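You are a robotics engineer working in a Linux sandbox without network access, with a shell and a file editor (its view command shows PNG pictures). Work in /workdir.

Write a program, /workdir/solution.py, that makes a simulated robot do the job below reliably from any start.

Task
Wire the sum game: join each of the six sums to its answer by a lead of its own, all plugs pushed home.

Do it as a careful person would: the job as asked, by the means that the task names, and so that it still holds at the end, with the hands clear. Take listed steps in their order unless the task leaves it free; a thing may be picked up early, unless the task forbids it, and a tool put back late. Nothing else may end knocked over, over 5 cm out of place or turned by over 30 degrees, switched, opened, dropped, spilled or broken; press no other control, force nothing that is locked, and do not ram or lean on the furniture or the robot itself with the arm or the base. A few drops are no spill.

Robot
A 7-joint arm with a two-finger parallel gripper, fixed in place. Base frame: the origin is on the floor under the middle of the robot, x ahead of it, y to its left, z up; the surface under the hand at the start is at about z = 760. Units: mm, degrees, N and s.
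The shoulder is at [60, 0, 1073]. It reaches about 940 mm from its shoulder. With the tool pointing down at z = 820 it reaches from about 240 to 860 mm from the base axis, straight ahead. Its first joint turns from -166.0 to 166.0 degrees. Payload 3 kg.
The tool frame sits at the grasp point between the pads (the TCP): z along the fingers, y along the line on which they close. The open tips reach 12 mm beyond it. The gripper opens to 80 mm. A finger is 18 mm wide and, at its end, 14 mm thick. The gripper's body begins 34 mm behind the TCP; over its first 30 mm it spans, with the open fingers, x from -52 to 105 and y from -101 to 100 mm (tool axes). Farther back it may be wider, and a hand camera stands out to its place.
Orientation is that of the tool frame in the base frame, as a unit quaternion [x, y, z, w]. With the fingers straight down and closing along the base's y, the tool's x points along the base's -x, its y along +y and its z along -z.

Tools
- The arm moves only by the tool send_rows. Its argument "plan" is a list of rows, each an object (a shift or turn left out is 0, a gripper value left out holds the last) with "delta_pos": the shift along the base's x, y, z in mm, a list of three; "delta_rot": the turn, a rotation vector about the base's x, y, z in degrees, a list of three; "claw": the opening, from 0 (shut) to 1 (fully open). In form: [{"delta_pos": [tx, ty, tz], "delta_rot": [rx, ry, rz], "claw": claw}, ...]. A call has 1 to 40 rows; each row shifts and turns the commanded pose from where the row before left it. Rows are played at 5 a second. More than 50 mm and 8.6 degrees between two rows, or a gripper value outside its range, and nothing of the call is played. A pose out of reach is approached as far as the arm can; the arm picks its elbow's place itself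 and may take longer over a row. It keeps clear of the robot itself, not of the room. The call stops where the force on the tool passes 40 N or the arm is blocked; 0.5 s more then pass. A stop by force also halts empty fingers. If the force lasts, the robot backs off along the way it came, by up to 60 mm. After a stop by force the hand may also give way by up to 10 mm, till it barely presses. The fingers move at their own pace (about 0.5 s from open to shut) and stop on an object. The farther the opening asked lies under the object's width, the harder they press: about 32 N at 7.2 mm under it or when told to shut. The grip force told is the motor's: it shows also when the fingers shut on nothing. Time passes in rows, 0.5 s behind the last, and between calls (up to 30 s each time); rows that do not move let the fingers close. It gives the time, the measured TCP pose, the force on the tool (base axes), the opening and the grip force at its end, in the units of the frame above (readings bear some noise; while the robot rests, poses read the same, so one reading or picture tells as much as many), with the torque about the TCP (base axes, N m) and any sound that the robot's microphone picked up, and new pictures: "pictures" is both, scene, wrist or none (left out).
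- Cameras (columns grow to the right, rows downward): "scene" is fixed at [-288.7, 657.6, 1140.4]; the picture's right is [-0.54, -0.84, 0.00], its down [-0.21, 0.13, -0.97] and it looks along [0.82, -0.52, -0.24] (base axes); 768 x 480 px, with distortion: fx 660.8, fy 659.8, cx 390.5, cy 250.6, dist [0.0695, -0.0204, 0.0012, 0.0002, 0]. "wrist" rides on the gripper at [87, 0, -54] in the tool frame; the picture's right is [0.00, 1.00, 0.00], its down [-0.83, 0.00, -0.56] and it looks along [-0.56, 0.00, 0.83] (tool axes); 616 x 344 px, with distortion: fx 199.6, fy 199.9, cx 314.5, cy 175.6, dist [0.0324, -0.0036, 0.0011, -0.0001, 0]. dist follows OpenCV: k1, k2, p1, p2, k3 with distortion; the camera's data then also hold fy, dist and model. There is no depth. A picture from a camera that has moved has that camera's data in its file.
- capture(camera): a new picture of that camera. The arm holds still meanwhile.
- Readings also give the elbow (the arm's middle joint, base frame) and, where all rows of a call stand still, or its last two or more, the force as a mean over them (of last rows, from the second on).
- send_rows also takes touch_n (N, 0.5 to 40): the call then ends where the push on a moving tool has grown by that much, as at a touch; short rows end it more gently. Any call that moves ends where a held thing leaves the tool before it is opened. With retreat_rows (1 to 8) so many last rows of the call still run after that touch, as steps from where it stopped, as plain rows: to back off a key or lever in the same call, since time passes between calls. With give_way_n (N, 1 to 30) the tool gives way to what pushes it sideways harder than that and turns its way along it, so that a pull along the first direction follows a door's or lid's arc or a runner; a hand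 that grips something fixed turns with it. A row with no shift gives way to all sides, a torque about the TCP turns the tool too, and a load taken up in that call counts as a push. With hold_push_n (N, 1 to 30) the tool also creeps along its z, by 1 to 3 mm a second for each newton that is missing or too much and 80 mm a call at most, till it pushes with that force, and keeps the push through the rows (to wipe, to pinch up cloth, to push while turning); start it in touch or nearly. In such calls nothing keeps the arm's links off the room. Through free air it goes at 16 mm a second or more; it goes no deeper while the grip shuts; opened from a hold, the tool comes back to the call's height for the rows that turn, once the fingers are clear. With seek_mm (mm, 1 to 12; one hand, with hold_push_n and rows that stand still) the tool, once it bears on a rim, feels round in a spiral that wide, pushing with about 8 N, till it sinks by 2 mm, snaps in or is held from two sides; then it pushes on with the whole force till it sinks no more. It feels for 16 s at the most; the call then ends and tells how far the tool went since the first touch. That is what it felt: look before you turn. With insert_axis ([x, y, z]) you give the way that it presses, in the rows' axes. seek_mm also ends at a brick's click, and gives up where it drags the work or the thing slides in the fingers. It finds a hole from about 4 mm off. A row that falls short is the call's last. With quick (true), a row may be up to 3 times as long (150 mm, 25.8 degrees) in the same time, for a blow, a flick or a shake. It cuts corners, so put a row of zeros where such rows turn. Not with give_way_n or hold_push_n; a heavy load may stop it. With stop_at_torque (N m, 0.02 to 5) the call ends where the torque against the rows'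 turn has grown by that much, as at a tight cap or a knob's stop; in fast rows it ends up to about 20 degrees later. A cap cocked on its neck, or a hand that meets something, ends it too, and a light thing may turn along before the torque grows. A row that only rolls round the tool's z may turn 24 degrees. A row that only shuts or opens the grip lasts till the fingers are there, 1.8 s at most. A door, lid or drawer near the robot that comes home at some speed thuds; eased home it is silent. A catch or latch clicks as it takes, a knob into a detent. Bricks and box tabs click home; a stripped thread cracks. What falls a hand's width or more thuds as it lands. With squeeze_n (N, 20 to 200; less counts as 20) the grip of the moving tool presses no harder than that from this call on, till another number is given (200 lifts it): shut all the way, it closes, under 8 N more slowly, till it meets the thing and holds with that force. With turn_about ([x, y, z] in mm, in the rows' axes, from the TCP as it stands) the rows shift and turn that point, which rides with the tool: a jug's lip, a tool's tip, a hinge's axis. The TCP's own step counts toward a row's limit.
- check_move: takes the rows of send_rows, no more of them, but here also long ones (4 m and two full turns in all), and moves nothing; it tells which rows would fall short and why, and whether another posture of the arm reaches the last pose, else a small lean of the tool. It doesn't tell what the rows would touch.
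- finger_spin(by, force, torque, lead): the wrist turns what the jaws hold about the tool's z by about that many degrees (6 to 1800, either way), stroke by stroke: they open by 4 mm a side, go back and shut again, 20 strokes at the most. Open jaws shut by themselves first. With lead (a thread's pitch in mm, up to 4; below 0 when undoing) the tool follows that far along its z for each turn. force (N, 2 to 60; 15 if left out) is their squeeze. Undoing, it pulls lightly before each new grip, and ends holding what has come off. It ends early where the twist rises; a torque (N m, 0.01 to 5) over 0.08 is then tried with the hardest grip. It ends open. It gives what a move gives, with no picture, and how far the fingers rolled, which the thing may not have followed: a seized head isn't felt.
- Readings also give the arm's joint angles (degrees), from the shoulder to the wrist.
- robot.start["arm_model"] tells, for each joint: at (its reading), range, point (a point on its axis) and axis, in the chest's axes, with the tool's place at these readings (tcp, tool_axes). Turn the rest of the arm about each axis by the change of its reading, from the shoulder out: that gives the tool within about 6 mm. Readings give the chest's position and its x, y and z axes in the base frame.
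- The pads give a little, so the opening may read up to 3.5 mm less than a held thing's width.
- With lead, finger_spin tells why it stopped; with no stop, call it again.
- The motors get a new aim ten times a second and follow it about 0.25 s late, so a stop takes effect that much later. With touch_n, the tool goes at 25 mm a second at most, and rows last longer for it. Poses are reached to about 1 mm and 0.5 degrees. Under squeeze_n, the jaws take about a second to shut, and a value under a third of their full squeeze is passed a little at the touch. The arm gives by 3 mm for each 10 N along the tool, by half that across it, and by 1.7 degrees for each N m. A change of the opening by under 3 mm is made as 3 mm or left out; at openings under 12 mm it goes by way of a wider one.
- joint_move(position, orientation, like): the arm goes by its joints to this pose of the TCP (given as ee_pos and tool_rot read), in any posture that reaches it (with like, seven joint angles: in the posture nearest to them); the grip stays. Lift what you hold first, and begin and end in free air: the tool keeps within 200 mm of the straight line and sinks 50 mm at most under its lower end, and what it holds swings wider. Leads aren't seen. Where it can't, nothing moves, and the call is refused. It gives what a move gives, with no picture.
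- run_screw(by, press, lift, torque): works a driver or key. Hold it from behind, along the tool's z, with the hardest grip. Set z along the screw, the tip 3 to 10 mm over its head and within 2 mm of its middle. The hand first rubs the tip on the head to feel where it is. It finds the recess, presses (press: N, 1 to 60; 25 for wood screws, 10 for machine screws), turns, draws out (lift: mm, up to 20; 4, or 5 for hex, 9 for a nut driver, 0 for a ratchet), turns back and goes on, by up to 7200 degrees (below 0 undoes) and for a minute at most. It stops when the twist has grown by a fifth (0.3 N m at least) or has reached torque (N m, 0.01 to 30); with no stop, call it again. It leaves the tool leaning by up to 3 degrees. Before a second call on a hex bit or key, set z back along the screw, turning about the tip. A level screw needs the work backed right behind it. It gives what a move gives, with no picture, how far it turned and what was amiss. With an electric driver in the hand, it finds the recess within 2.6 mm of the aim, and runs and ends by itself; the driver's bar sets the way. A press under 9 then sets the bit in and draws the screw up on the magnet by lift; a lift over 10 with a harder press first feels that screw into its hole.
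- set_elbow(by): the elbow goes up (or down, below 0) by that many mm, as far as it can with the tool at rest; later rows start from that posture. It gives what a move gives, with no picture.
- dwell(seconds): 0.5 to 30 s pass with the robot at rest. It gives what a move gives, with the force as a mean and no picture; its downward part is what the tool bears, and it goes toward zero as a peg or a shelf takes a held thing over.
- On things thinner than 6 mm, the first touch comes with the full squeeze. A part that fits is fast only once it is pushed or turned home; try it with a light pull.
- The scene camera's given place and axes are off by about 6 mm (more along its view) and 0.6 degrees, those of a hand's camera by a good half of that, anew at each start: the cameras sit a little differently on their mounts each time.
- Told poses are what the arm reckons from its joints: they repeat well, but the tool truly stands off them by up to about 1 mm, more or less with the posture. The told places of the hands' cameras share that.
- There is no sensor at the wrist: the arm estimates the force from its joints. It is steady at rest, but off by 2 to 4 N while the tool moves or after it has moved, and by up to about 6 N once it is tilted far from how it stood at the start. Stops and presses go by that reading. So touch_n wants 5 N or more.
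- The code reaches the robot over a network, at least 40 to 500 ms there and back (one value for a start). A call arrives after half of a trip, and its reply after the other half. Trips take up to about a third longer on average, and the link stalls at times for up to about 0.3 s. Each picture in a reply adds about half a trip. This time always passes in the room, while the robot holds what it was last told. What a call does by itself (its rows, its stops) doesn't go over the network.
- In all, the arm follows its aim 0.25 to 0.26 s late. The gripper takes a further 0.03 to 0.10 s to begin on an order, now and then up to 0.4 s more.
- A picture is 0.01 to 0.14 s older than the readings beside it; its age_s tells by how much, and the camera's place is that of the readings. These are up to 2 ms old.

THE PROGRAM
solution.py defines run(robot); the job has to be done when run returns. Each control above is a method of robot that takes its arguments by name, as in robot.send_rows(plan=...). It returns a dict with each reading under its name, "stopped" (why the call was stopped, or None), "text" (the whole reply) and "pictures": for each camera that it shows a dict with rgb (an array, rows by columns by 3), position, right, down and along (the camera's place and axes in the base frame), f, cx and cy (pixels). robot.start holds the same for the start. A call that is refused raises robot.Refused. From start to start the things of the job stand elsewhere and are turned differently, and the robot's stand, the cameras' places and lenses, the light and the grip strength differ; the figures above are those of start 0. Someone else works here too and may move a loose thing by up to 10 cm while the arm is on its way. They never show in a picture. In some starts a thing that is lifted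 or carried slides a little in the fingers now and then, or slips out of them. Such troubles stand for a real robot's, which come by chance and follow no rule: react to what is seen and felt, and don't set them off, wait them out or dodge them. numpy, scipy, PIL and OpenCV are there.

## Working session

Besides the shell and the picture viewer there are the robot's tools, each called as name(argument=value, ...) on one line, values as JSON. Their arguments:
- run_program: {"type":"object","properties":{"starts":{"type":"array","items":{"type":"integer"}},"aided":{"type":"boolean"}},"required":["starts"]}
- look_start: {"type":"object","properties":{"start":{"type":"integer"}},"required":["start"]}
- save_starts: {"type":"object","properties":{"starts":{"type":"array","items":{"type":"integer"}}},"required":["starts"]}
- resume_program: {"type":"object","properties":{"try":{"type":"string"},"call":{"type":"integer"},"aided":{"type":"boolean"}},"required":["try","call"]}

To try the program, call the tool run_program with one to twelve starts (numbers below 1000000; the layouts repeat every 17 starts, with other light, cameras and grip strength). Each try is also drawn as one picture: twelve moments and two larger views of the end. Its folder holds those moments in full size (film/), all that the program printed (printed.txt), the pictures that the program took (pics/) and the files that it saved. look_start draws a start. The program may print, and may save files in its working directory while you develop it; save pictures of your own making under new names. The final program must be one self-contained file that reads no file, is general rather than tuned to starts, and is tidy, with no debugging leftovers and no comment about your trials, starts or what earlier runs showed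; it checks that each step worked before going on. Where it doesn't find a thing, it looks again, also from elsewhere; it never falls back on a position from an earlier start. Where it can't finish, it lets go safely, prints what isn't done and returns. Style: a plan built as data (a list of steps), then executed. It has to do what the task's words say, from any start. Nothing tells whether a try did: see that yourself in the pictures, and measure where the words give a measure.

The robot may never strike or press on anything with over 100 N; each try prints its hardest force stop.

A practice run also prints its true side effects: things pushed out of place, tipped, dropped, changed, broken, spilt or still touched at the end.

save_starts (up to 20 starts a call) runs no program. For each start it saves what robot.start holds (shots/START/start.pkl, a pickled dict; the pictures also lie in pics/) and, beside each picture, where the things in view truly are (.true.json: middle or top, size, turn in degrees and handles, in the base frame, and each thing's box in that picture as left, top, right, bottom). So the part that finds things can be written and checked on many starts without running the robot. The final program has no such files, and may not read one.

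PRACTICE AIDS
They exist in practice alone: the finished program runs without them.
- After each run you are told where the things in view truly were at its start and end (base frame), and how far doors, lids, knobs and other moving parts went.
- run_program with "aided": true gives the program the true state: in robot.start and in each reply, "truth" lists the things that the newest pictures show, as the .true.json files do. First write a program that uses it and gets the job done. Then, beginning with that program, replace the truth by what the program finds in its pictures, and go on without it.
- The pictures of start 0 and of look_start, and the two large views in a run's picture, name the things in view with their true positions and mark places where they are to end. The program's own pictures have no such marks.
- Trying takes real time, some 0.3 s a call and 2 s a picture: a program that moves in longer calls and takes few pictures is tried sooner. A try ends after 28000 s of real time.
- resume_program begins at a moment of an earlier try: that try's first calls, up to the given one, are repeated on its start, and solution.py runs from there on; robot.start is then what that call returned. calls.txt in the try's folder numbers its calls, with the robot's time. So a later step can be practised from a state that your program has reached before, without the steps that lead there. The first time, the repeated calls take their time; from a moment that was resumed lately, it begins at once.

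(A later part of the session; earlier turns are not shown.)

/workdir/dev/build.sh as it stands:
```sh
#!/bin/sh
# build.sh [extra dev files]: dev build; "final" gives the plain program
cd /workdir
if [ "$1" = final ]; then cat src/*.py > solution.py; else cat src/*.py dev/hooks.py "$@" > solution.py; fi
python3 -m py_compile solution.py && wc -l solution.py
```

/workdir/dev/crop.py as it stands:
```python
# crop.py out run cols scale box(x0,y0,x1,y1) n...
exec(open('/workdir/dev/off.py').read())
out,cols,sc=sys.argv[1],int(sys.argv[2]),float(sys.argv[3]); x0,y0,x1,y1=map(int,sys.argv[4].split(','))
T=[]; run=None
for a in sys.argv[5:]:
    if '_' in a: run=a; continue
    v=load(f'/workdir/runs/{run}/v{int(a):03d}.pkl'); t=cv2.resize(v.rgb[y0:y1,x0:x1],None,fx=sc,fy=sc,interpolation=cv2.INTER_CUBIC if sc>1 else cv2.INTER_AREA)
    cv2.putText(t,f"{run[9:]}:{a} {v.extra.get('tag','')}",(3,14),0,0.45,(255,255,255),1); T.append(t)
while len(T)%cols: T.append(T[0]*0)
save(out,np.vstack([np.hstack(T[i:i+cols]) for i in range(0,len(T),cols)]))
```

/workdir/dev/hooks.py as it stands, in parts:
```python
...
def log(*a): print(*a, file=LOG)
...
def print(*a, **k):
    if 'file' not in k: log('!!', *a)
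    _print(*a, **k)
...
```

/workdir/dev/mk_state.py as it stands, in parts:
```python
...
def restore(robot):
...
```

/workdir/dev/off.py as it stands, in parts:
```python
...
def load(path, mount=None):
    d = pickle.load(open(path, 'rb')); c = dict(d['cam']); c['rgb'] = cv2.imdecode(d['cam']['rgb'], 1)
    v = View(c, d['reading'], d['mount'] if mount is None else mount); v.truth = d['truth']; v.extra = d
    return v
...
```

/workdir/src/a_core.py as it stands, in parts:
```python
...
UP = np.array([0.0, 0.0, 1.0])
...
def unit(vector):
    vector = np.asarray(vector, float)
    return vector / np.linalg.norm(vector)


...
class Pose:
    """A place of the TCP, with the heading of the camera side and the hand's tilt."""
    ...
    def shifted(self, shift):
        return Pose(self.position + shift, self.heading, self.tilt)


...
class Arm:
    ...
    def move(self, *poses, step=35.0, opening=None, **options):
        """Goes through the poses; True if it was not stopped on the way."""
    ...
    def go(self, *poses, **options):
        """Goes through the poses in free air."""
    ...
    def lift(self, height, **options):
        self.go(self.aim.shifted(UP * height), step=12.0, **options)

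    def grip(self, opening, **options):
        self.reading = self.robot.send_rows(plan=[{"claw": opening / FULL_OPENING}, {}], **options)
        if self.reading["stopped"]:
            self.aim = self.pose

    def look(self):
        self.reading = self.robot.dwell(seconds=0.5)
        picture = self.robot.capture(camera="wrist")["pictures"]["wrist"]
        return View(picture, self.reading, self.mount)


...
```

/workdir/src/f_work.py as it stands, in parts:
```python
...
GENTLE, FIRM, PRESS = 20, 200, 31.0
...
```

```bash
cd /workdir; show(){ awk -v k=$2 '/PROBES/{c++} c==k{print} c==k && /TRUE|^!!/{exit}' runs/014_start$1/log.txt | sed 's/, /,/g; s/  */ /g; s/q\[[^]]*\]//; s/ t[0-9]* / /' | cut -c1-120; }; show 0 1; show 0 2; show 1 1; show 2 1; show 5 4
```

```text
 > PROBES 0 [] hit [-0.6 0.1]
 #70 n2 dz-2.6 p[540.4,92.6,846.3] F[-0.2,-0.2,2.6] w10.6  
 #71 n3 dz-4.1 p[540.3,92.4,842.2] F[-2.2,0.4,4.1] w10.6  
 #72 n3 dz-4.1 p[540.7,92.8,840.6] F[-2.9,0.3,13.3] w10.6  
 #73 n1 dz-1.6 p[540.8,92.6,840.1] F[-2.9,-2.0,15.5] w10.6  
 #74 n3 dz5.0 p[540.6,92.7,840.1] F[1.6,-1.1,1.6] w10.6  
 #76 pic v015 orange plug in tool [-2.7 0.4 20.1] tilt 2
 > fit_standing Plug([ -21.5 -125.9] z2.0 h180 s0.92)
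 #77 n2 dz0.0 p[539.8,93.2,840.0] F[-1.3,-0.1,0.2] w17.5  
== press [Lead0[ 0.7 -0.6],12] #77
 #78 n2 dz6.9 p[540.0,89.3,847.1] F[0.8,1.1,-2.3] w17.5  
 #79 n2 dz0.0 p[540.1,89.3,847.0] F[0.8,1.1,-2.2] w8.2  sq20 
 #80 n5 dz-8.9 p[540.3,89.6,842.4] F[-1.5,-1.4,9.2] w8.2  
 #81 n3 dz-5.6 p[540.5,89.5,842.2] F[-5.6,-3.0,23.0] w8.2  
 #82 n1 dz-1.7 p[540.6,89.5,842.2] F[-8.9,-5.4,28.5] w8.2  
 #83 n6 dz11.3 p[540.1,89.6,842.5] F[-1.3,-1.4,2.2] w8.2  
 #84 n2 dz0.0 p[540.2,89.5,841.1] F[-0.1,-0.2,-1.3] w18.2  
 #85 n5 dz49.6 p[539.5,89.2,891.3] F[-1.5,0.6,-1.4] w18.2  
 #87 pic v016
 > fit_standing Plug([ -21.9 -126. ] z-1.1 h180 s0.79)
 > TRUE orange plug [ 0.8 -0.5 11.2] 1
 > PROBES 0 [] hit [-0. -0.1]
 #124 n2 dz-2.3 p[581.6,292.3,846.7] F[-0.3,-0.2,3.3] w10.6  
 #125 n3 dz-4.1 p[581.9,292.5,842.6] F[-0.7,-1.9,2.9] w10.6  
 #126 n3 dz-4.1 p[582.0,292.3,841.1] F[-4.0,-2.2,9.6] w10.6  
 #127 n2 dz4.0 p[581.9,292.2,841.1] F[-1.5,-0.8,0.3] w10.6  
 #129 pic v023 orange plug in tool [-3.8 0.5 21.1] tilt 1
 > fit_standing Plug([23.1 72.7] z1.7 h180 s0.61)
 #130 n2 dz0.0 p[581.9,292.3,841.1] F[-2.1,-0.5,-0.2] w17.5  
== press [Lead0[ 0.7 -0.6],1] #130
 #131 n2 dz7.0 p[583.1,288.8,847.8] F[0.2,-0.5,-2.1] w17.5  
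 #132 n2 dz0.0 p[583.1,288.9,847.8] F[0.1,-0.4,-2.0] w7.9  sq20 
 #133 n5 dz-8.9 p[584.0,289.9,846.7] F[-2.3,-0.6,12.4] w8.2  
 #134 n3 dz-4.7 p[583.5,289.8,842.3] F[-4.5,-1.3,16.0] w8.2  
 #135 n2 dz-3.7 p[583.6,289.8,842.3] F[-7.2,-2.5,24.2] w8.2  
 #136 n1 dz-1.4 p[583.7,289.9,842.3] F[-8.2,-3.0,26.8] w8.2  
 #137 n1 dz-0.6 p[583.7,289.9,842.3] F[-9.1,-3.4,28.9] w8.2  
 #138 n7 dz13.7 p[583.2,289.2,842.5] F[0.3,1.1,-0.1] w7.9  stopped in row 7: the held thing left the tool; the commande 
 > TRUE orange plug [ 1. 0.1 15.2] 1
 > PROBES 1 [[0.1,-0.2]] hit [-0.1 0.2]
 #74 n3 dz-2.0 p[637.8,-29.9,847.8] F[0.4,-2.3,3.5] w10.4  
 #75 n2 dz-3.9 p[638.0,-29.7,843.6] F[-1.0,-2.9,3.2] w10.4  
 #76 n3 dz-4.2 p[638.2,-29.2,842.6] F[-1.6,-1.6,10.6] w10.4  
 #77 n3 dz4.5 p[638.0,-29.2,842.6] F[2.2,-2.1,0.1] w10.4  
 #79 pic v015 orange plug in tool [-1.8 -0.1 21.6] tilt 2
 > fit_standing Plug([ -21.6 -126.4] z5.1 h180 s0.91)
 #80 n2 dz0.0 p[638.0,-29.0,842.5] F[0.3,-0.2,0.0] w17.4  
== press [Lead2[ 0.7 -0.7],12] #80
 #81 n2 dz6.9 p[637.7,-32.4,849.4] F[-0.1,0.1,-1.1] w17.4  
 #82 n2 dz0.0 p[637.7,-31.8,849.3] F[-0.5,-0.3,-1.0] w7.8  sq20 
 #83 n5 dz-8.9 p[638.9,-32.2,847.8] F[-1.6,-0.6,14.3] w8.1  
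 #84 n3 dz-4.5 p[639.4,-32.2,847.5] F[-4.3,-1.0,24.1] w8.1  
 #85 n1 dz-1.7 p[639.7,-32.0,847.3] F[-4.9,-1.1,26.1] w8.1  
 #86 n1 dz-1.1 p[639.8,-32.0,847.3] F[-5.7,-1.1,28.4] w8.1  
 #87 n7 dz14.0 p[638.3,-31.7,847.6] F[-0.3,-1.0,2.2] w8.1  
 #88 n2 dz0.0 p[638.5,-31.6,846.4] F[-0.1,-0.3,-0.3] w17.9  
 #89 n4 dz45.5 p[637.7,-31.4,892.6] F[1.1,-0.6,-1.1] w17.9  
 #91 pic v016
 > fit_standing Plug([ -22.1 -128.3] z3.0 h180 s0.76)
 > TRUE orange plug [-1.1 -0.3 15.2] 0
 > PROBES 0 [] hit [ 0.2 -0.2]
 #68 n2 dz-2.2 p[422.5,338.8,846.7] F[1.5,0.6,1.8] w10.8  
 #69 n3 dz-4.1 p[422.4,338.7,842.9] F[0.7,0.5,3.0] w10.8  
 #70 n2 dz-3.8 p[422.9,339.0,842.7] F[-1.0,-1.2,11.2] w10.8  
 #71 n3 dz5.3 p[422.9,338.9,842.7] F[1.3,0.7,-0.7] w10.8  
 #73 pic v015 orange plug in tool [-2.1 -0.6 20.7] tilt 3
 > fit_standing Plug([ -21.1 -127.2] z4.2 h135 s0.92)
 #74 n2 dz0.0 p[422.9,338.9,842.7] F[1.0,0.6,-1.1] w17.6  
== press [Lead1[ 0.7 -0.7],12] #74
 #75 n2 dz7.0 p[424.5,335.7,850.3] F[1.0,1.4,-3.2] w17.6  
 #76 n2 dz0.0 p[424.5,335.6,850.1] F[1.3,1.5,-3.1] w7.9  sq20 
 #77 n5 dz-8.9 p[425.7,336.3,847.1] F[0.7,-1.4,10.9] w8.3  
 #78 n3 dz-4.9 p[425.7,336.2,842.5] F[-0.1,-1.7,13.1] w8.3  
 #79 n3 dz-4.2 p[425.7,336.2,842.4] F[-2.0,-4.0,23.3] w8.3  
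 #80 n1 dz-1.3 p[425.8,336.2,842.4] F[-2.5,-4.5,25.4] w8.3  
 #81 n1 dz-0.7 p[425.8,336.2,842.4] F[-3.1,-5.1,27.9] w8.3  
 #82 n7 dz12.4 p[424.8,336.0,842.5] F[1.8,0.8,-0.2] w7.9  stopped in row 7: the held thing left the tool; the commande 
 > TRUE orange plug [-0.3 1.1 17.2] 3
 > PROBES 1 [[-0.5,-0.3]] hit [ 0.6 -0. ]
 #239 n2 dz-2.0 p[636.9,270.9,849.3] F[0.9,-1.4,2.2] w10.6  
 #240 n3 dz-4.3 p[636.8,271.8,846.1] F[1.0,-1.0,4.5] w10.6  
 #241 n2 dz-3.2 p[637.0,271.8,845.3] F[-0.8,-2.5,9.4] w10.6  
 #242 n3 dz4.7 p[636.6,271.5,845.4] F[2.9,-0.1,0.6] w10.6  
 #244 pic v038 red plug in tool [-4.5 -0.4 23.4] tilt 3
 > fit_standing Plug([21.5 24.5] z7.3 h180 s0.82)
 #245 n2 dz0.0 p[636.7,271.5,845.6] F[2.1,0.2,0.2] w17.5  
== press [Lead4[ 1.1 -0. ],2] #245
 #246 n3 dz7.3 p[636.0,275.9,852.8] F[0.5,-0.4,-2.1] w17.5  
 #247 n2 dz0.0 p[636.0,275.8,852.9] F[0.5,-0.3,-2.1] w8.1  sq20 
 #248 n5 dz-8.9 p[637.4,275.7,849.5] F[0.0,-1.3,9.3] w8.3  
 #249 n3 dz-5.6 p[638.2,276.5,849.3] F[-2.0,-2.1,18.5] w8.5  
 #250 n2 dz-3.0 p[638.2,276.5,849.2] F[-4.1,-3.1,24.2] w8.5  
 #251 n1 dz-1.3 p[638.3,276.5,849.2] F[-4.8,-3.5,26.1] w8.5  
 #252 n1 dz-0.8 p[638.4,276.5,849.2] F[-5.6,-3.9,28.0] w8.7  
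 #253 n9 dz16.1 p[636.3,275.9,849.4] F[1.1,0.3,-0.4] w8.3  
 #254 n2 dz0.0 p[636.2,275.7,849.5] F[0.9,0.2,-1.0] w18.2  
 #255 n4 dz42.4 p[635.5,276.0,891.6] F[0.0,-0.3,-2.4] w18.2  
 #257 pic v039
 > fit_standing Plug([22.7 27.4] z1.3 h180 s0.50)
 > TRUE red plug [ 1. -0.6 17.4] 2
```

View /workdir/runs/014_start5/film.png

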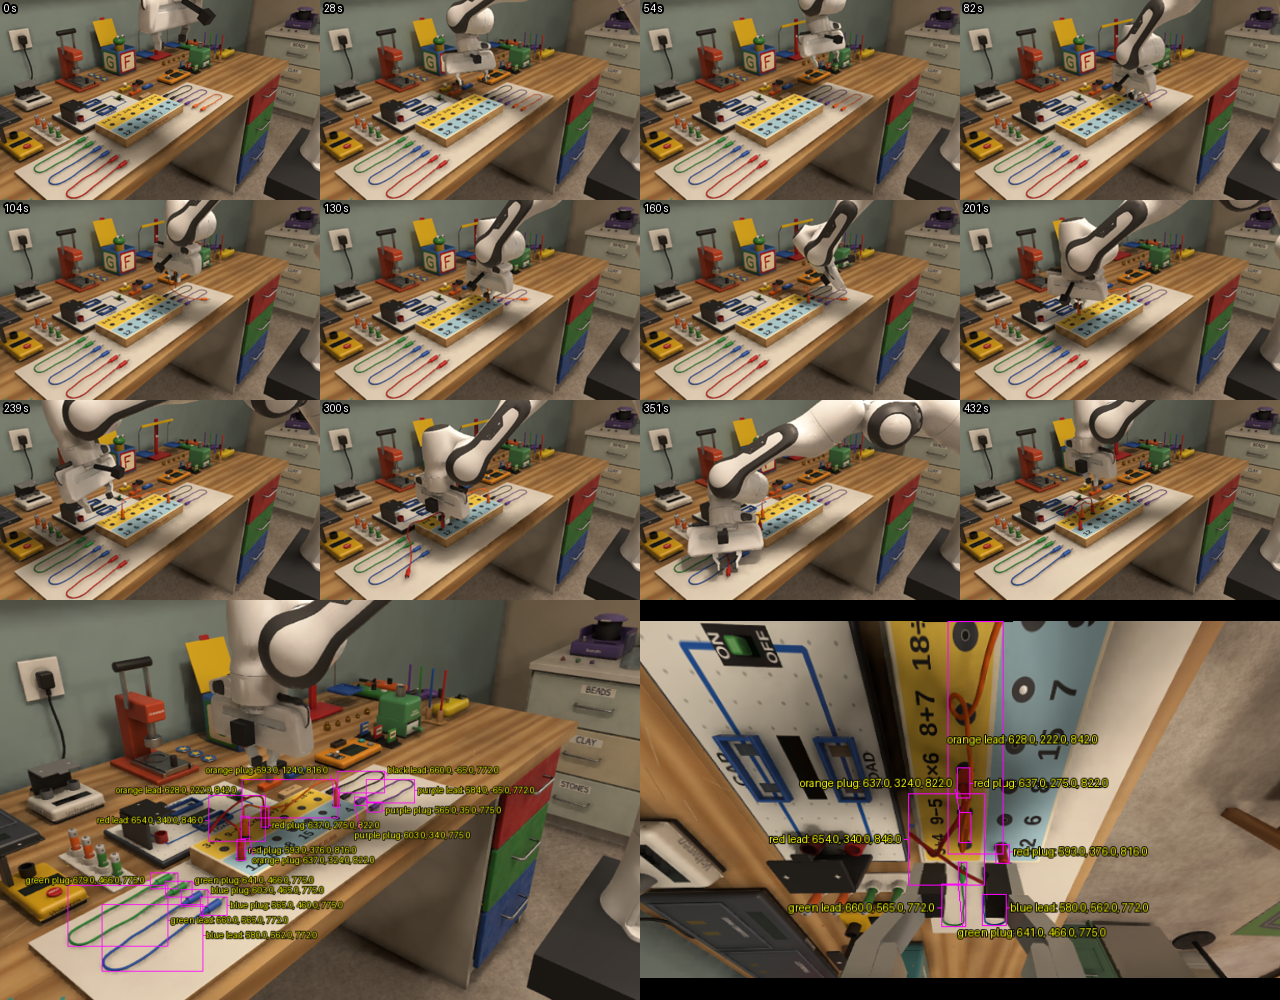

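```bash
cd /workdir && cat > dev/pr.sh <<'E'
#!/bin/sh
# pr.sh run : the press phases, one line each
awk '/^== press/{printf "\n%s:", $NF; on=1; next} /^==/{on=0} on && /^   #.* p\[/{match($0,/p\[[^]]*\]/); p=substr($0,RSTART+2,RLENGTH-3); split(p,P,", "); match($0,/F\[[^]]*\]/); f=substr($0,RSTART+2,RLENGTH-3); split(f,F,", "); match($0,/ w[0-9.]*/); if(!x0||!n++){x0=P[1];y0=P[2]}; printf " %.1f|%.0f,%.0f,%.0f|%s", P[3]-800, F[1],F[2],F[3], substr($0,RSTART+2,RLENGTH-2)} on && /TRUE/{printf " T%s %s %s %s %s", $5,$6,$7,$8,$9} END{print ""}' /workdir/runs/$1/log.txt
E
chmod +x dev/pr.sh; for s in 0 1 2 5; do echo start $s; dev/pr.sh 014_start$s; done; grep -n -B14 "passed its limit" runs/014_start0/log.txt | head -40 | sed 's/, /,/g; s/  */ /g; s/q\[[^]]*\]//' | cut -c1-130
```

```text
start 0

#77: 47.1|1,1,-2|17.5 47.0|1,1,-2|8.2 42.4|-2,-1,9|8.2 42.2|-6,-3,23|8.2 42.2|-9,-5,28|8.2 42.5|-1,-1,2|8.2 41.1|-0,-0,-1|18.2 91.3|-2,1,-1|18.2 T[ 0.8 -0.5 11.2] 1
#130: 47.8|0,-0,-2|17.5 47.8|0,-0,-2|7.9 46.7|-2,-1,12|8.2 42.3|-4,-1,16|8.2 42.3|-7,-2,24|8.2 42.3|-8,-3,27|8.2 42.3|-9,-3,29|8.2 42.5|0,1,-0|7.9 T[ 1. 0.1 15.2] 1 82.0|-2,1,-1|7.3
#256: 48.3|-2,-1,-1|17.5 48.5|-1,-1,-1|7.9 47.0|-2,-3,14|8.2 42.6|-2,-0,1|8.2 T[ 1.3 0.4 16.2] 3 82.7|-1,-1,-2|7.3
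#308: 47.9|1,0,-1|17.8 47.9|1,0,-0|9.2 47.4|-1,-2,14|8.6 47.1|-4,-2,24|8.6 45.6|-2,-1,0|9.6 T[ 1.8 -0.2 16.2] 0 85.5|-1,-1,-2|8.6
start 1

#80: 49.4|-0,0,-1|17.4 49.3|-0,-0,-1|7.8 47.8|-2,-1,14|8.1 47.5|-4,-1,24|8.1 47.3|-5,-1,26|8.1 47.3|-6,-1,28|8.1 47.6|-0,-1,2|8.1 46.4|-0,-0,-0|17.9 92.6|1,-1,-1|17.9 T[-1.1 -0.3 15.2] 0  132.6|1,-0,-0|17.9
#134: 48.9|0,-0,-1|17.4 48.9|0,0,-1|7.8 48.1|-2,-1,13|7.8 47.8|-4,-0,21|8.1 47.3|-6,-0,25|8.1 47.3|-7,-0,28|8.1 47.3|-8,-1,30|8.1 47.5|0,-0,0|7.8 47.0|0,-0,-1|17.9 92.5|-0,-1,0|17.9 T[-0.6 0. 15.2] 1  132.8|-0,-0,-1|17.9
#249: 50.5|1,0,-1|17.4 50.3|1,0,-1|7.6 48.1|-1,1,13|8.1 48.0|-2,-0,22|8.1 47.9|-4,-2,27|8.1 47.9|-5,-2,29|8.1 48.4|0,1,1|8.1 48.1|0,0,-0|17.9 92.4|1,-0,-1|17.9 132.3|1,0,-1|17.9
#374: 52.4|0,-1,-1|17.4 52.4|0,-1,-1|7.6 48.0|-0,-1,8|8.1 43.0|-1,-1,11|8.1 42.9|-5,-2,21|8.1 42.8|-8,-2,27|8.1 42.8|-8,-2,29|8.1 43.0|1,1,3|8.1 42.8|1,0,0|17.9 92.7|-0,0,-1|17.9 T[-0.6 0.5 10.2] 0 
start 2

#74: 50.3|1,1,-3|17.6 50.1|1,2,-3|7.9 47.1|1,-1,11|8.3 42.5|-0,-2,13|8.3 42.4|-2,-4,23|8.3 42.4|-2,-4,25|8.3 42.4|-3,-5,28|8.3 42.5|2,1,-0|7.9 T[-0.3 1.1 17.2] 3  82.8|2,1,-1|7.6
#125: 51.7|1,-1,1|17.6 51.7|1,-1,1|7.6 48.1|-0,-0,12|7.9 47.5|-2,-1,22|8.3 47.4|-3,-2,27|8.3 47.4|-4,-4,31|8.3 47.5|1,0,2|7.9 T[ 1.9 -0. 17.2] 4 87.5|3,2,-1|7.2
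#183: 49.8|3,-0,-2|18.4 49.5|3,-0,-2|9.0 46.6|1,-2,12|9.4 42.1|-1,-1,12|9.4 42.0|-2,-4,23|10.1 41.9|-2,-6,27|10.1 42.1|0,1,0|11.9 41.6|2,2,-0|18.0 91.6|2,-0,-2|18.0 T[ 0.2 -0.9 11.2] 1
#233: 51.7|2,2,-0|17.6 51.7|3,2,-0|7.2 47.9|2,2,11|7.9 47.2|1,0,21|7.9 46.8|-0,-2,26|8.3 46.7|-1,-3,30|8.3 46.8|2,4,4|7.9 T[-0.5 0.2 16.2] 2  86.5|1,-0,-0|7.2
start 5

#76: 47.7|1,2,-2|18.2 47.7|1,2,-2|8.5 46.5|-2,1,16|8.5 42.3|-3,-0,19|8.7 42.2|-5,-1,26|8.7 42.2|-6,-1,29|9.0 42.5|1,2,4|8.5 41.3|1,1,1|17.5 91.2|0,-0,-2|17.5 T[ 0.8 -0.5 11.4] 1
#134: 50.5|0,1,-2|17.5 50.3|1,1,-2|7.8 48.0|-1,1,11|8.1 46.8|-3,0,19|8.3 47.0|-4,-1,3|8.1 T[-0.2 1.7 17.4] 4  85.5|-0,0,-2|7.4
#186: 49.2|-0,1,-1|18.4 49.1|-0,1,-1|9.0 47.3|-2,-0,12|9.2 46.3|-5,-2,20|9.2 46.2|-6,-3,24|9.2 46.1|-8,-4,28|9.2 45.4|1,2,-1|9.0 45.4|1,2,-1|17.9 90.9|1,1,-1|17.9 T[ 0.8 -0.8 11.4] 0 130.2|1,0,-3|17.9
#245: 52.8|0,-0,-2|17.5 52.9|0,-0,-2|8.1 49.5|0,-1,9|8.3 49.3|-2,-2,18|8.5 49.2|-4,-3,24|8.5 49.2|-5,-4,26|8.5 49.2|-6,-4,28|8.7 49.4|1,0,-0|8.3 49.5|1,0,-1|18.2 91.6|0,-0,-2|18.2 T[ 1. -0.6 17.4] 2 132.0|1,0,-3|18.2
289- #249 t388 n3 dz-4.5 p[539.3,336.3,848.2] F[-1.5,0.7,0.8] w10.6  
290- > probe True
291- > PROBES 0 [] hit [-0.5 0. ]
292- #250 t389 n2 dz-1.8 p[539.2,337.8,846.6] F[-0.8,-3.4,2.1] w10.6  
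293- #251 t390 n3 dz-4.7 p[539.1,338.1,842.4] F[-1.0,-1.4,4.7] w10.6  
294- #252 t391 n3 dz-4.2 p[539.3,338.4,841.7] F[-3.3,-3.9,10.8] w10.6  
295- #253 t392 n3 dz4.8 p[539.3,338.4,841.7] F[-0.6,-1.8,0.6] w10.6  
296- #255 pic v040 red plug in tool [-3.6 -0.7 20.7] tilt 3
297- > fit_standing Plug([-21.9 125.9] z3.8 h180 s0.91)
298- #256 t395 n2 dz0.0 p[539.3,338.4,841.7] F[-1.3,-1.2,0.0] w17.5  
299-== press [Lead3[ 0.9 -0. ],6] #256
300- #257 t396 n2 dz7.0 p[538.4,341.6,848.3] F[-1.5,-1.4,-1.4] w17.5  
301- #258 t397 n2 dz0.0 p[538.5,341.6,848.5] F[-1.4,-1.3,-1.3] w7.9  sq20 
302- #259 t399 n5 dz-8.9 p[539.8,342.2,847.0] F[-2.1,-2.8,13.8] w8.2  
303: #260 t400 n3 dz-4.5 p[539.1,341.6,842.6] F[-1.9,-0.2,1.0] w8.2  stopped in row 3: the force on the tool passed its limit at 
304- > TRUE red plug [ 1.3 0.4 16.2] 3
305:!! the first plug for 2*6=12: the arm was stopped: stopped in row 3: the force on the tool passed its limit at 52 N (the readi
```

```bash
cd /workdir && f(){ sed 's/, /,/g; s/  */ /g; s/q\[[^]]*\]//; s/ t[0-9]* / /' | cut -c1-110; }; grep -B16 "did not go in" runs/014_start0/log.txt | f; grep -B14 "did not go in" runs/014_start1/log.txt | f; awk '/== pick.*#261/{on=1} on{print} /#306/{exit}' runs/014_start1/log.txt | f
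```

```text
 #174 n1 dz-1.0 p[525.9,337.9,850.0] F[-0.9,-0.4,3.1] w10.6  
 #176 pic v029 red plug in tool [-3.1 -1. 21. ] tilt 5
 #177 n1 dz3.7 p[525.6,337.5,851.9] F[-0.5,-1.0,-1.2] w10.6  
 > gauge [538.8 341.2 804.8]
 > gauged Held([-3.5 0.5 31.2] a-0.1 s0.00)
 #178 n3 dz0.0 p[539.9,337.9,852.8] F[-1.2,0.0,-0.1] w10.6  
 #179 n1 dz-0.4 p[539.9,337.7,851.5] F[-1.4,0.4,-0.9] w10.6  
 #180 n1 dz0.2 p[539.9,337.7,851.5] F[-1.7,0.4,-0.5] w10.6  
 #181 n3 dz-4.5 p[539.6,337.4,848.7] F[-2.3,-2.4,3.0] w10.6  
 > probe True
 > PROBES 0 [] hit [0.5 0.4]
 #182 n1 dz-1.1 p[539.5,337.4,848.7] F[-2.4,-2.2,5.4] w10.6  
 #183 n2 dz-3.0 p[539.7,337.6,848.6] F[-4.0,-3.3,11.3] w10.6  
 #184 n3 dz5.4 p[539.2,337.3,848.6] F[-2.1,0.2,-0.1] w10.6  
 #186 pic v030 red plug in tool [-2.7 -0.7 20. ] tilt 3
 > fit_standing Plug([-21.3 125.9] z10.9 h180 s0.93)
!! the first plug for 2*6=12: the pin did not go in
 > gauge [637.3 220.1 805.8]
 > gauged Held([-3. 0.2 30.5] a1.2 s0.00)
 #187 n3 dz-0.1 p[637.5,217.6,852.8] F[-0.8,0.1,-1.0] w10.4  
 #188 n3 dz-4.5 p[637.9,217.7,850.4] F[-2.1,-0.4,3.2] w10.4  
 #189 n1 dz4.5 p[637.7,217.7,852.3] F[-1.6,0.2,-1.0] w10.4  
 #190 n1 dz-0.1 p[637.8,216.4,852.4] F[-1.8,0.0,-0.9] w10.4  
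 #191 n3 dz-4.5 p[637.9,215.9,848.6] F[-3.3,-2.2,1.9] w10.4  
 > probe True
 > PROBES 1 [[-0.2,0.5]] hit [1.6 0.5]
 #192 n2 dz-1.7 p[637.7,215.9,847.3] F[-3.3,-0.2,3.0] w10.4  
 #193 n3 dz-4.3 p[637.9,215.8,846.1] F[-2.5,-0.8,8.8] w10.4  
 #194 n3 dz4.3 p[637.9,215.9,846.4] F[-1.2,-0.5,1.8] w10.4  
 #196 pic v031 red plug in tool [-2.2 0.9 21.4] tilt 6
 > fit_standing Plug([-21.8 126.1] z6.9 h180 s0.93)
!! the first plug for 2*6=12: the pin did not go in
== pick [Lead4[ 1.1 -0. ]] #261
 #262 n16 dz12.1 p[606.0,410.5,944.4] F[0.5,-1.2,-0.6] w79.8  
 #264 pic v040
 > loose_plugs [Plug([ 2.5 202.9] z-29.5 h36 s0.81)]
 > find [Plug([ 2.5 202.9] z-29.5 h36 s0.81),Grip(tilt=15,turn=180)]
 #265 n8 dz-100.3 p[653.4,291.7,844.0] F[-1.4,-1.2,0.6] w24.9  
 #267 pic v041
 > loose_plugs [Plug([-82.3 278.8] z-29.5 h151 s0.90)]
 #268 n20 dz1.2 p[598.9,360.4,845.5] F[0.9,-0.1,-0.1] w24.9  
 #270 pic v042
 > loose_plugs [Plug([-81.1 278.9] z-29.5 h147 s0.88)]
 #271 n5 dz-52.1 p[599.6,359.6,793.2] F[0.3,-0.3,-0.8] w24.9  
 #272 n1 dz-2.0 p[599.6,359.2,791.1] F[0.7,-0.4,-0.9] w24.9  
 #273 n6 dz-8.8 p[600.2,359.3,787.8] F[1.2,-0.9,0.8] w24.9  to7 stopped in row 6: the force on the tool change
 #274 n4 dz-5.5 p[600.0,359.3,787.6] F[0.7,0.0,1.6] w24.9  to7 stopped in row 4: the force on the tool changed
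 #275 n2 dz0.0 p[599.9,359.2,787.4] F[0.7,0.3,1.7] w10.9  sq20 
 #276 n5 dz50.0 p[599.1,359.3,836.9] F[1.3,0.2,-2.0] w10.9  
== stand_up [Lead4[ 1.1 -0. ],2] #276
 #277 n26 dz78.5 p[658.6,257.3,915.9] F[0.0,-0.3,-1.1] w10.9  
 #279 pic v043 red plug in tool [ 4.9 0.6 19.5] tilt 68
 > fit_held Held([13.3 0.3 25.7] a50.0 s0.83)
 > follow_box 0.56
 #280 n6 dz-59.1 p[659.0,282.6,856.1] F[-0.1,-1.3,0.3] w10.9  
 #281 n6 dz-44.7 p[658.7,277.3,811.9] F[-0.2,-0.6,0.8] w10.9  
 #282 n28 dz31.3 p[659.1,247.1,842.8] F[-0.2,0.9,0.6] w10.9  sq20 
 #283 n3 dz0.0 p[658.1,253.7,842.2] F[0.4,-0.9,-0.2] w10.4  sq200 
 #284 n4 dz40.0 p[658.0,253.0,883.2] F[0.2,-0.1,-1.0] w10.4  
 #286 pic v044 red plug in tool [-4. 0.3 24. ] tilt 0
 > fit_held Held([-3.5 0.3 33.8] a0.0 s0.96)
== insert [Lead4[ 1.1 -0. ],2] #286
 #287 n7 dz-12.8 p[694.5,115.0,870.2] F[0.3,-1.5,0.7] w10.4  
 #289 pic v045 red plug in tool [-7.8 0.4 23.1] tilt 17
 > fit_held Held([-3.5 1.5 25.2] a0.0 s0.93)
 > follow_box 0.16
 #290 n4 dz-18.1 p[695.7,114.9,852.5] F[0.1,-0.2,1.2] w10.4  
 #291 n2 dz-3.0 p[695.8,115.1,851.8] F[-2.1,-0.9,7.2] w10.4  
 #293 pic v046 red plug in tool [-8. 0.9 23.8] tilt 17
 #294 n1 dz4.5 p[695.9,114.6,854.2] F[0.3,0.2,0.6] w10.4  
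 > gauge [681.6 118.7 805.8]
 > gauged Held([-8.8 0.6 32. ] a-12.5 s0.00)
 #295 n3 dz-0.5 p[682.3,106.7,853.5] F[0.8,0.3,0.5] w10.4  
 #296 n3 dz-4.5 p[682.5,106.8,851.7] F[-1.7,-0.8,6.9] w10.4  
 #297 n1 dz4.5 p[682.8,106.8,852.8] F[1.0,-0.3,-0.2] w10.4  
 #298 n1 dz0.3 p[681.9,106.2,854.0] F[0.9,0.4,-0.7] w10.4  
 #299 n1 dz-0.3 p[682.0,106.4,853.0] F[0.7,0.4,-0.5] w10.4  
 #300 n1 dz0.2 p[682.6,105.4,853.0] F[0.6,0.2,-0.5] w10.4  
 #301 n3 dz-4.5 p[682.9,105.3,851.1] F[-0.4,-1.1,3.9] w10.4  
 #302 n1 dz4.5 p[682.8,105.6,853.1] F[0.8,-0.1,-0.6] w10.4  
 #303 n1 dz0.3 p[681.8,106.7,854.1] F[1.0,-0.3,-0.9] w10.4  
 #304 n1 dz-0.3 p[681.8,106.6,853.9] F[1.0,-0.3,-0.9] w10.4  
 #305 n1 dz-0.2 p[682.5,105.8,852.8] F[0.5,0.2,-0.4] w10.4  
 #306 n3 dz-4.5 p[682.1,105.4,850.6] F[1.0,-1.7,3.2] w10.4  
```

```bash
cd /workdir && python3 dev/crop.py a 3 0.9 0,0,616,344 014_start1 40 41 42 43 44 45 014_start0 18 19 21 014_start5 38 39 33
```

```text
(no output)
```

View /workdir/v/a.png

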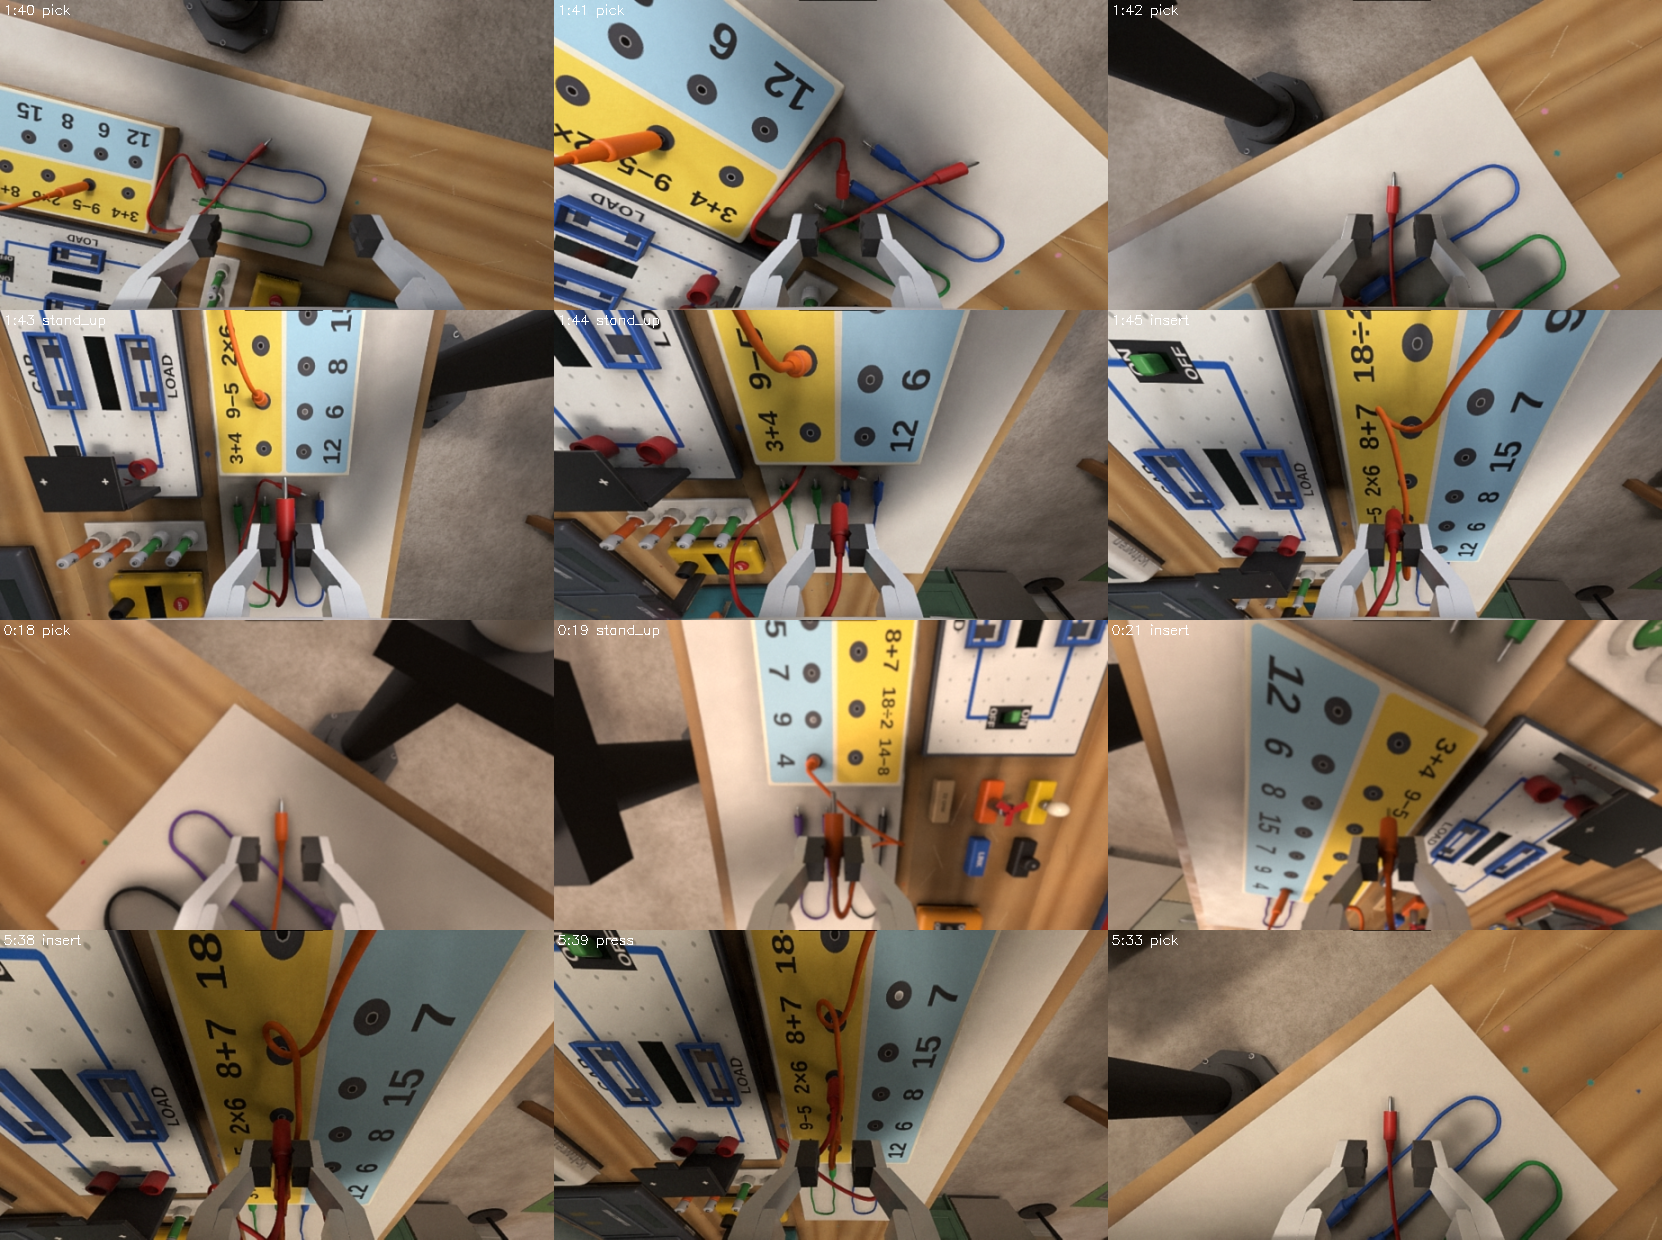

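```bash
cd /workdir && python3 dev/mk_state.py 014_start1 15 && cat > dev/x2.py <<'E'
def _run(robot):
    w = restore(robot); arm = w.arm
    arm.go(arm.aim.shifted(UP * 7), step=4.0)
    arm.grip(8.0, squeeze_n=GENTLE)
    idle = np.array(arm.reading['contact_force']); inward = -unit(arm.position * (1, 1, 0))
    for goal in (6, 12, 16, 19, 22, 25, 28, 31, 34):
        F = np.array(arm.reading['contact_force']) - idle
        d = max((goal - F[2]) / 2.8, 0)
        arm.move(arm.aim.shifted(-UP * d + inward * 0.12 * d + 0.1 * F * (1, 1, 0)), step=2.0)
        log('      lag', arm.position - arm.aim.position, 'dF', np.array(arm.reading['contact_force']) - idle)
    for s in ((0.5, 0), (-0.5, 0), (-0.5, 0), (0.5, 0), (0, .5), (0, -.5), (0, -.5), (0, .5)):
        arm.move(arm.aim.shifted(np.array([*s, 0])))
        log('      lag', arm.position - arm.aim.position, 'dF', np.array(arm.reading['contact_force']) - idle)
    arm.move(Pose(arm.position, arm.aim.heading), step=2.0)
    arm.grip(18); arm.lift(50); arm.look(); log([t for t in robot.truth if t['name'] == 'orange plug'])
E
dev/build.sh dev/_state.py dev/x2.py
```

```text
1402 solution.py
```

resume_program(try="014_start1", call=80, aided=true)

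```text
start 1: the program ran to its end; ended at 145 s after 24 calls; force stops 0; side effects: none; picture: runs/015_start1/film.png
truly, at the start (base frame, mm): red lead middle [551.0, 409.0, 772.0]; red plug middle [533.0, 310.0, 775.0], turned 105.0 degrees; red plug middle [570.0, 310.0, 775.0], turned 171.0 degrees; blue lead middle [627.0, 409.0, 772.0]; blue plug middle [609.0, 310.0, 775.0], turned 158.0 degrees; blue plug middle [647.0, 310.0, 775.0], turned 82.0 degrees; green lead middle [703.0, 409.0, 772.0]; green plug middle [685.0, 310.0, 775.0], turned 15.0 degrees; green plug middle [722.0, 310.0, 775.0], turned 168.0 degrees; orange lead middle [553.0, -221.0, 772.0]; orange plug middle [534.0, -122.0, 775.0], turned 146.0 degrees; orange plug middle [572.0, -121.0, 775.0], turned 13.0 degrees; purple lead middle [629.0, -221.0, 772.0]; purple plug middle [610.0, -121.0, 775.0], turned 146.0 degrees; purple plug middle [648.0, -121.0, 775.0], turned 13.0 degrees; black lead middle [705.0, -220.0, 772.0]
truly, at the end (base frame, mm): red lead middle [551.0, 409.0, 772.0]; red plug middle [533.0, 310.0, 775.0], turned 105.0 degrees; red plug middle [570.0, 310.0, 775.0], turned 171.0 degrees; blue lead middle [627.0, 409.0, 772.0]; blue plug middle [609.0, 310.0, 775.0], turned 158.0 degrees; blue plug middle [647.0, 310.0, 775.0], turned 82.0 degrees; green lead middle [703.0, 409.0, 772.0]; green plug middle [685.0, 310.0, 775.0], turned 15.0 degrees; green plug middle [722.0, 310.0, 775.0], turned 168.0 degrees; orange lead middle [658.0, -116.0, 808.0]; orange plug middle [638.0, -32.0, 816.0], turned -97.0 degrees; orange plug middle [567.0, -216.0, 775.0], turned -39.0 degrees; purple lead middle [629.0, -221.0, 772.0]; purple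 plug middle [610.0, -121.0, 775.0], turned 169.0 degrees; purple plug middle [648.0, -121.0, 775.0], turned 173.0 degrees; black lead middle [705.0, -220.0, 772.0]
```

```bash
cd /workdir; cat runs/015*/log.txt | sed 's/, /,/g; s/  */ /g; s/q\[[^]]*\]//; s/ t[0-9]* / /; s/ F\[[^]]*\]//' | tr '\n' ' ' | sed 's/ #/\n#/g' | cut -c1-250
```

```text
#1 n2 dz7.0 p[637.9,-29.0,849.4] w17.4   
#2 n2 dz0.0 p[638.0,-29.0,849.4] w7.8  sq20  
#3 n2 dz-2.1 p[638.5,-28.8,849.4] w7.8    lag [0.9 0.1 2. ] dF [0.1 0.3 4. ] 
#4 n2 dz-2.9 p[638.1,-28.8,848.9] w7.8    lag [0.8 0.1 4.4] dF [0.3 0. 7.8] 
#5 n2 dz-2.9 p[638.6,-28.8,847.8] w7.8    lag [1.6 0.1 6.2] dF [-0.1 0.2 13.3] 
#6 n2 dz-2.0 p[638.6,-28.6,847.5] w7.8    lag [1.9 0.2 8. ] dF [-0.5 -0.4 16.1] 
#7 n2 dz-2.1 p[638.5,-29.0,846.8] w7.8    lag [ 2.1 -0.1 9.4] dF [ 0.1 0.1 19.1] 
#8 n2 dz-2.1 p[637.9,-29.1,842.9] w8.1    lag [ 1.7 -0.2 7.6] dF [ 0.4 -1.7 15.9] 
#9 n3 dz-4.3 p[638.1,-29.3,842.8] w8.1    lag [ 2.4 -0.3 11.8] dF [-3.2 -2.2 26. ] 
#10 n1 dz-1.8 p[638.0,-29.3,842.7] w8.1    lag [ 2.8 -0.1 13.5] dF [-1.1 -2.2 27.4] 
#11 n2 dz-2.4 p[638.0,-29.5,842.7] w8.1    lag [ 3.2 -0.1 15.8] dF [-3.3 -2.2 33.7] 
#12 n1 dz0.0 p[638.0,-29.5,842.7] w8.1    lag [ 2.7 -0.1 15.8] dF [-3.3 -2.2 33.7] 
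#13 n1 dz0.0 p[638.0,-29.6,842.7] w8.1    lag [ 3.2 -0.2 15.8] dF [-3.3 -2.3 33.7] 
#14 n1 dz0.0 p[638.0,-29.6,842.7] w8.1    lag [ 3.7 -0.2 15.8] dF [-3.3 -2.3 33.7] 
#15 n1 dz0.0 p[638.0,-29.6,842.6] w8.1    lag [ 3.2 -0.2 15.7] dF [-3.3 -2.3 33.7] 
#16 n1 dz0.0 p[638.0,-29.6,842.6] w8.1    lag [ 3.2 -0.7 15.7] dF [-3.3 -2.3 33.7] 
#17 n1 dz0.0 p[638.0,-29.6,842.6] w8.1    lag [ 3.2 -0.2 15.7] dF [-3.3 -2.4 33.6] 
#18 n1 dz0.0 p[638.0,-29.6,842.6] w8.1    lag [ 3.2 0.3 15.7] dF [-3.5 -2. 33.9] 
#19 n1 dz0.0 p[637.9,-29.6,842.6] w8.1    lag [ 3.1 -0.2 15.7] dF [-3.6 -2. 33.9] 
#20 n9 dz15.7 p[637.9,-29.6,842.9] w8.1   
#21 n2 dz0.0 p[637.0,-28.8,841.8] w17.9   
#22 n5 dz50.0 p[636.9,-28.9,891.6] w17.9   
#24 pic v000 [{'name': 'orange plug','centre': [638.0,-32.0,816.0],'size': [12.0,12.0,49.0],'yaw': -97.0,'tilt': 0,'foot_top_z': [791.0,840.0]},{'name': 'orange plug','centre': [567.0,-216.0,775.0],'size': [12.0,12.0,49.0],'yaw': -39.0,'tilt': 90,'fo
```

```bash
cd /workdir && ls runs/014_start5/film | tr '\n' ' '; python3 - <<'E'
import cv2,glob,numpy as np,pickle
T=[]
for s,box in ((0,(150,200,520,420)),(5,(150,200,520,420))):
    f=sorted(glob.glob(f'/workdir/runs/014_start{s}/film/*'))
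    for g in (f[8],f[11]):
        im=cv2.imread(g); x0,y0,x1,y1=box; T.append(cv2.resize(im[y0:y1,x0:x1],None,fx=2.2,fy=2.2,interpolation=cv2.INTER_CUBIC))
    d=pickle.load(open(sorted(glob.glob(f'/workdir/runs/014_start{s}/v0*.pkl'))[-1],'rb'))
    print([(t['name'],t['corners'],t['top_z']) for t in d['truth'] if t['name'] in('orange lead','red lead')])
cv2.imwrite('/workdir/v/a.png',np.vstack([np.hstack(T[:2]),np.hstack(T[2:])]))
E
```

```text
00_0s.png 01_28s.png 02_54s.png 03_82s.png 04_104s.png 05_130s.png 06_160s.png 07_201s.png 08_239s.png 09_300s.png 10_351s.png 11_432s.png [('red lead', [[540.0, 341.0, 842.0], [585.0, 240.0, 843.0], [633.0, 322.0, 819.0], [620.0, 344.0, 821.0]], 869.0), ('orange lead', [[541.0, 90.0, 838.0], [541.0, 90.0, 838.0], [584.0, 288.0, 838.0], [584.0, 288.0, 838.0]], 861.0)]
[('red lead', [[593.0, 376.0, 838.0], [638.0, 276.0, 845.0], [696.0, 342.0, 818.0], [684.0, 363.0, 815.0]], 870.0), ('orange lead', [[593.0, 125.0, 838.0], [593.0, 125.0, 838.0], [638.0, 325.0, 857.0], [637.0, 325.0, 844.0]], 864.0)]
```

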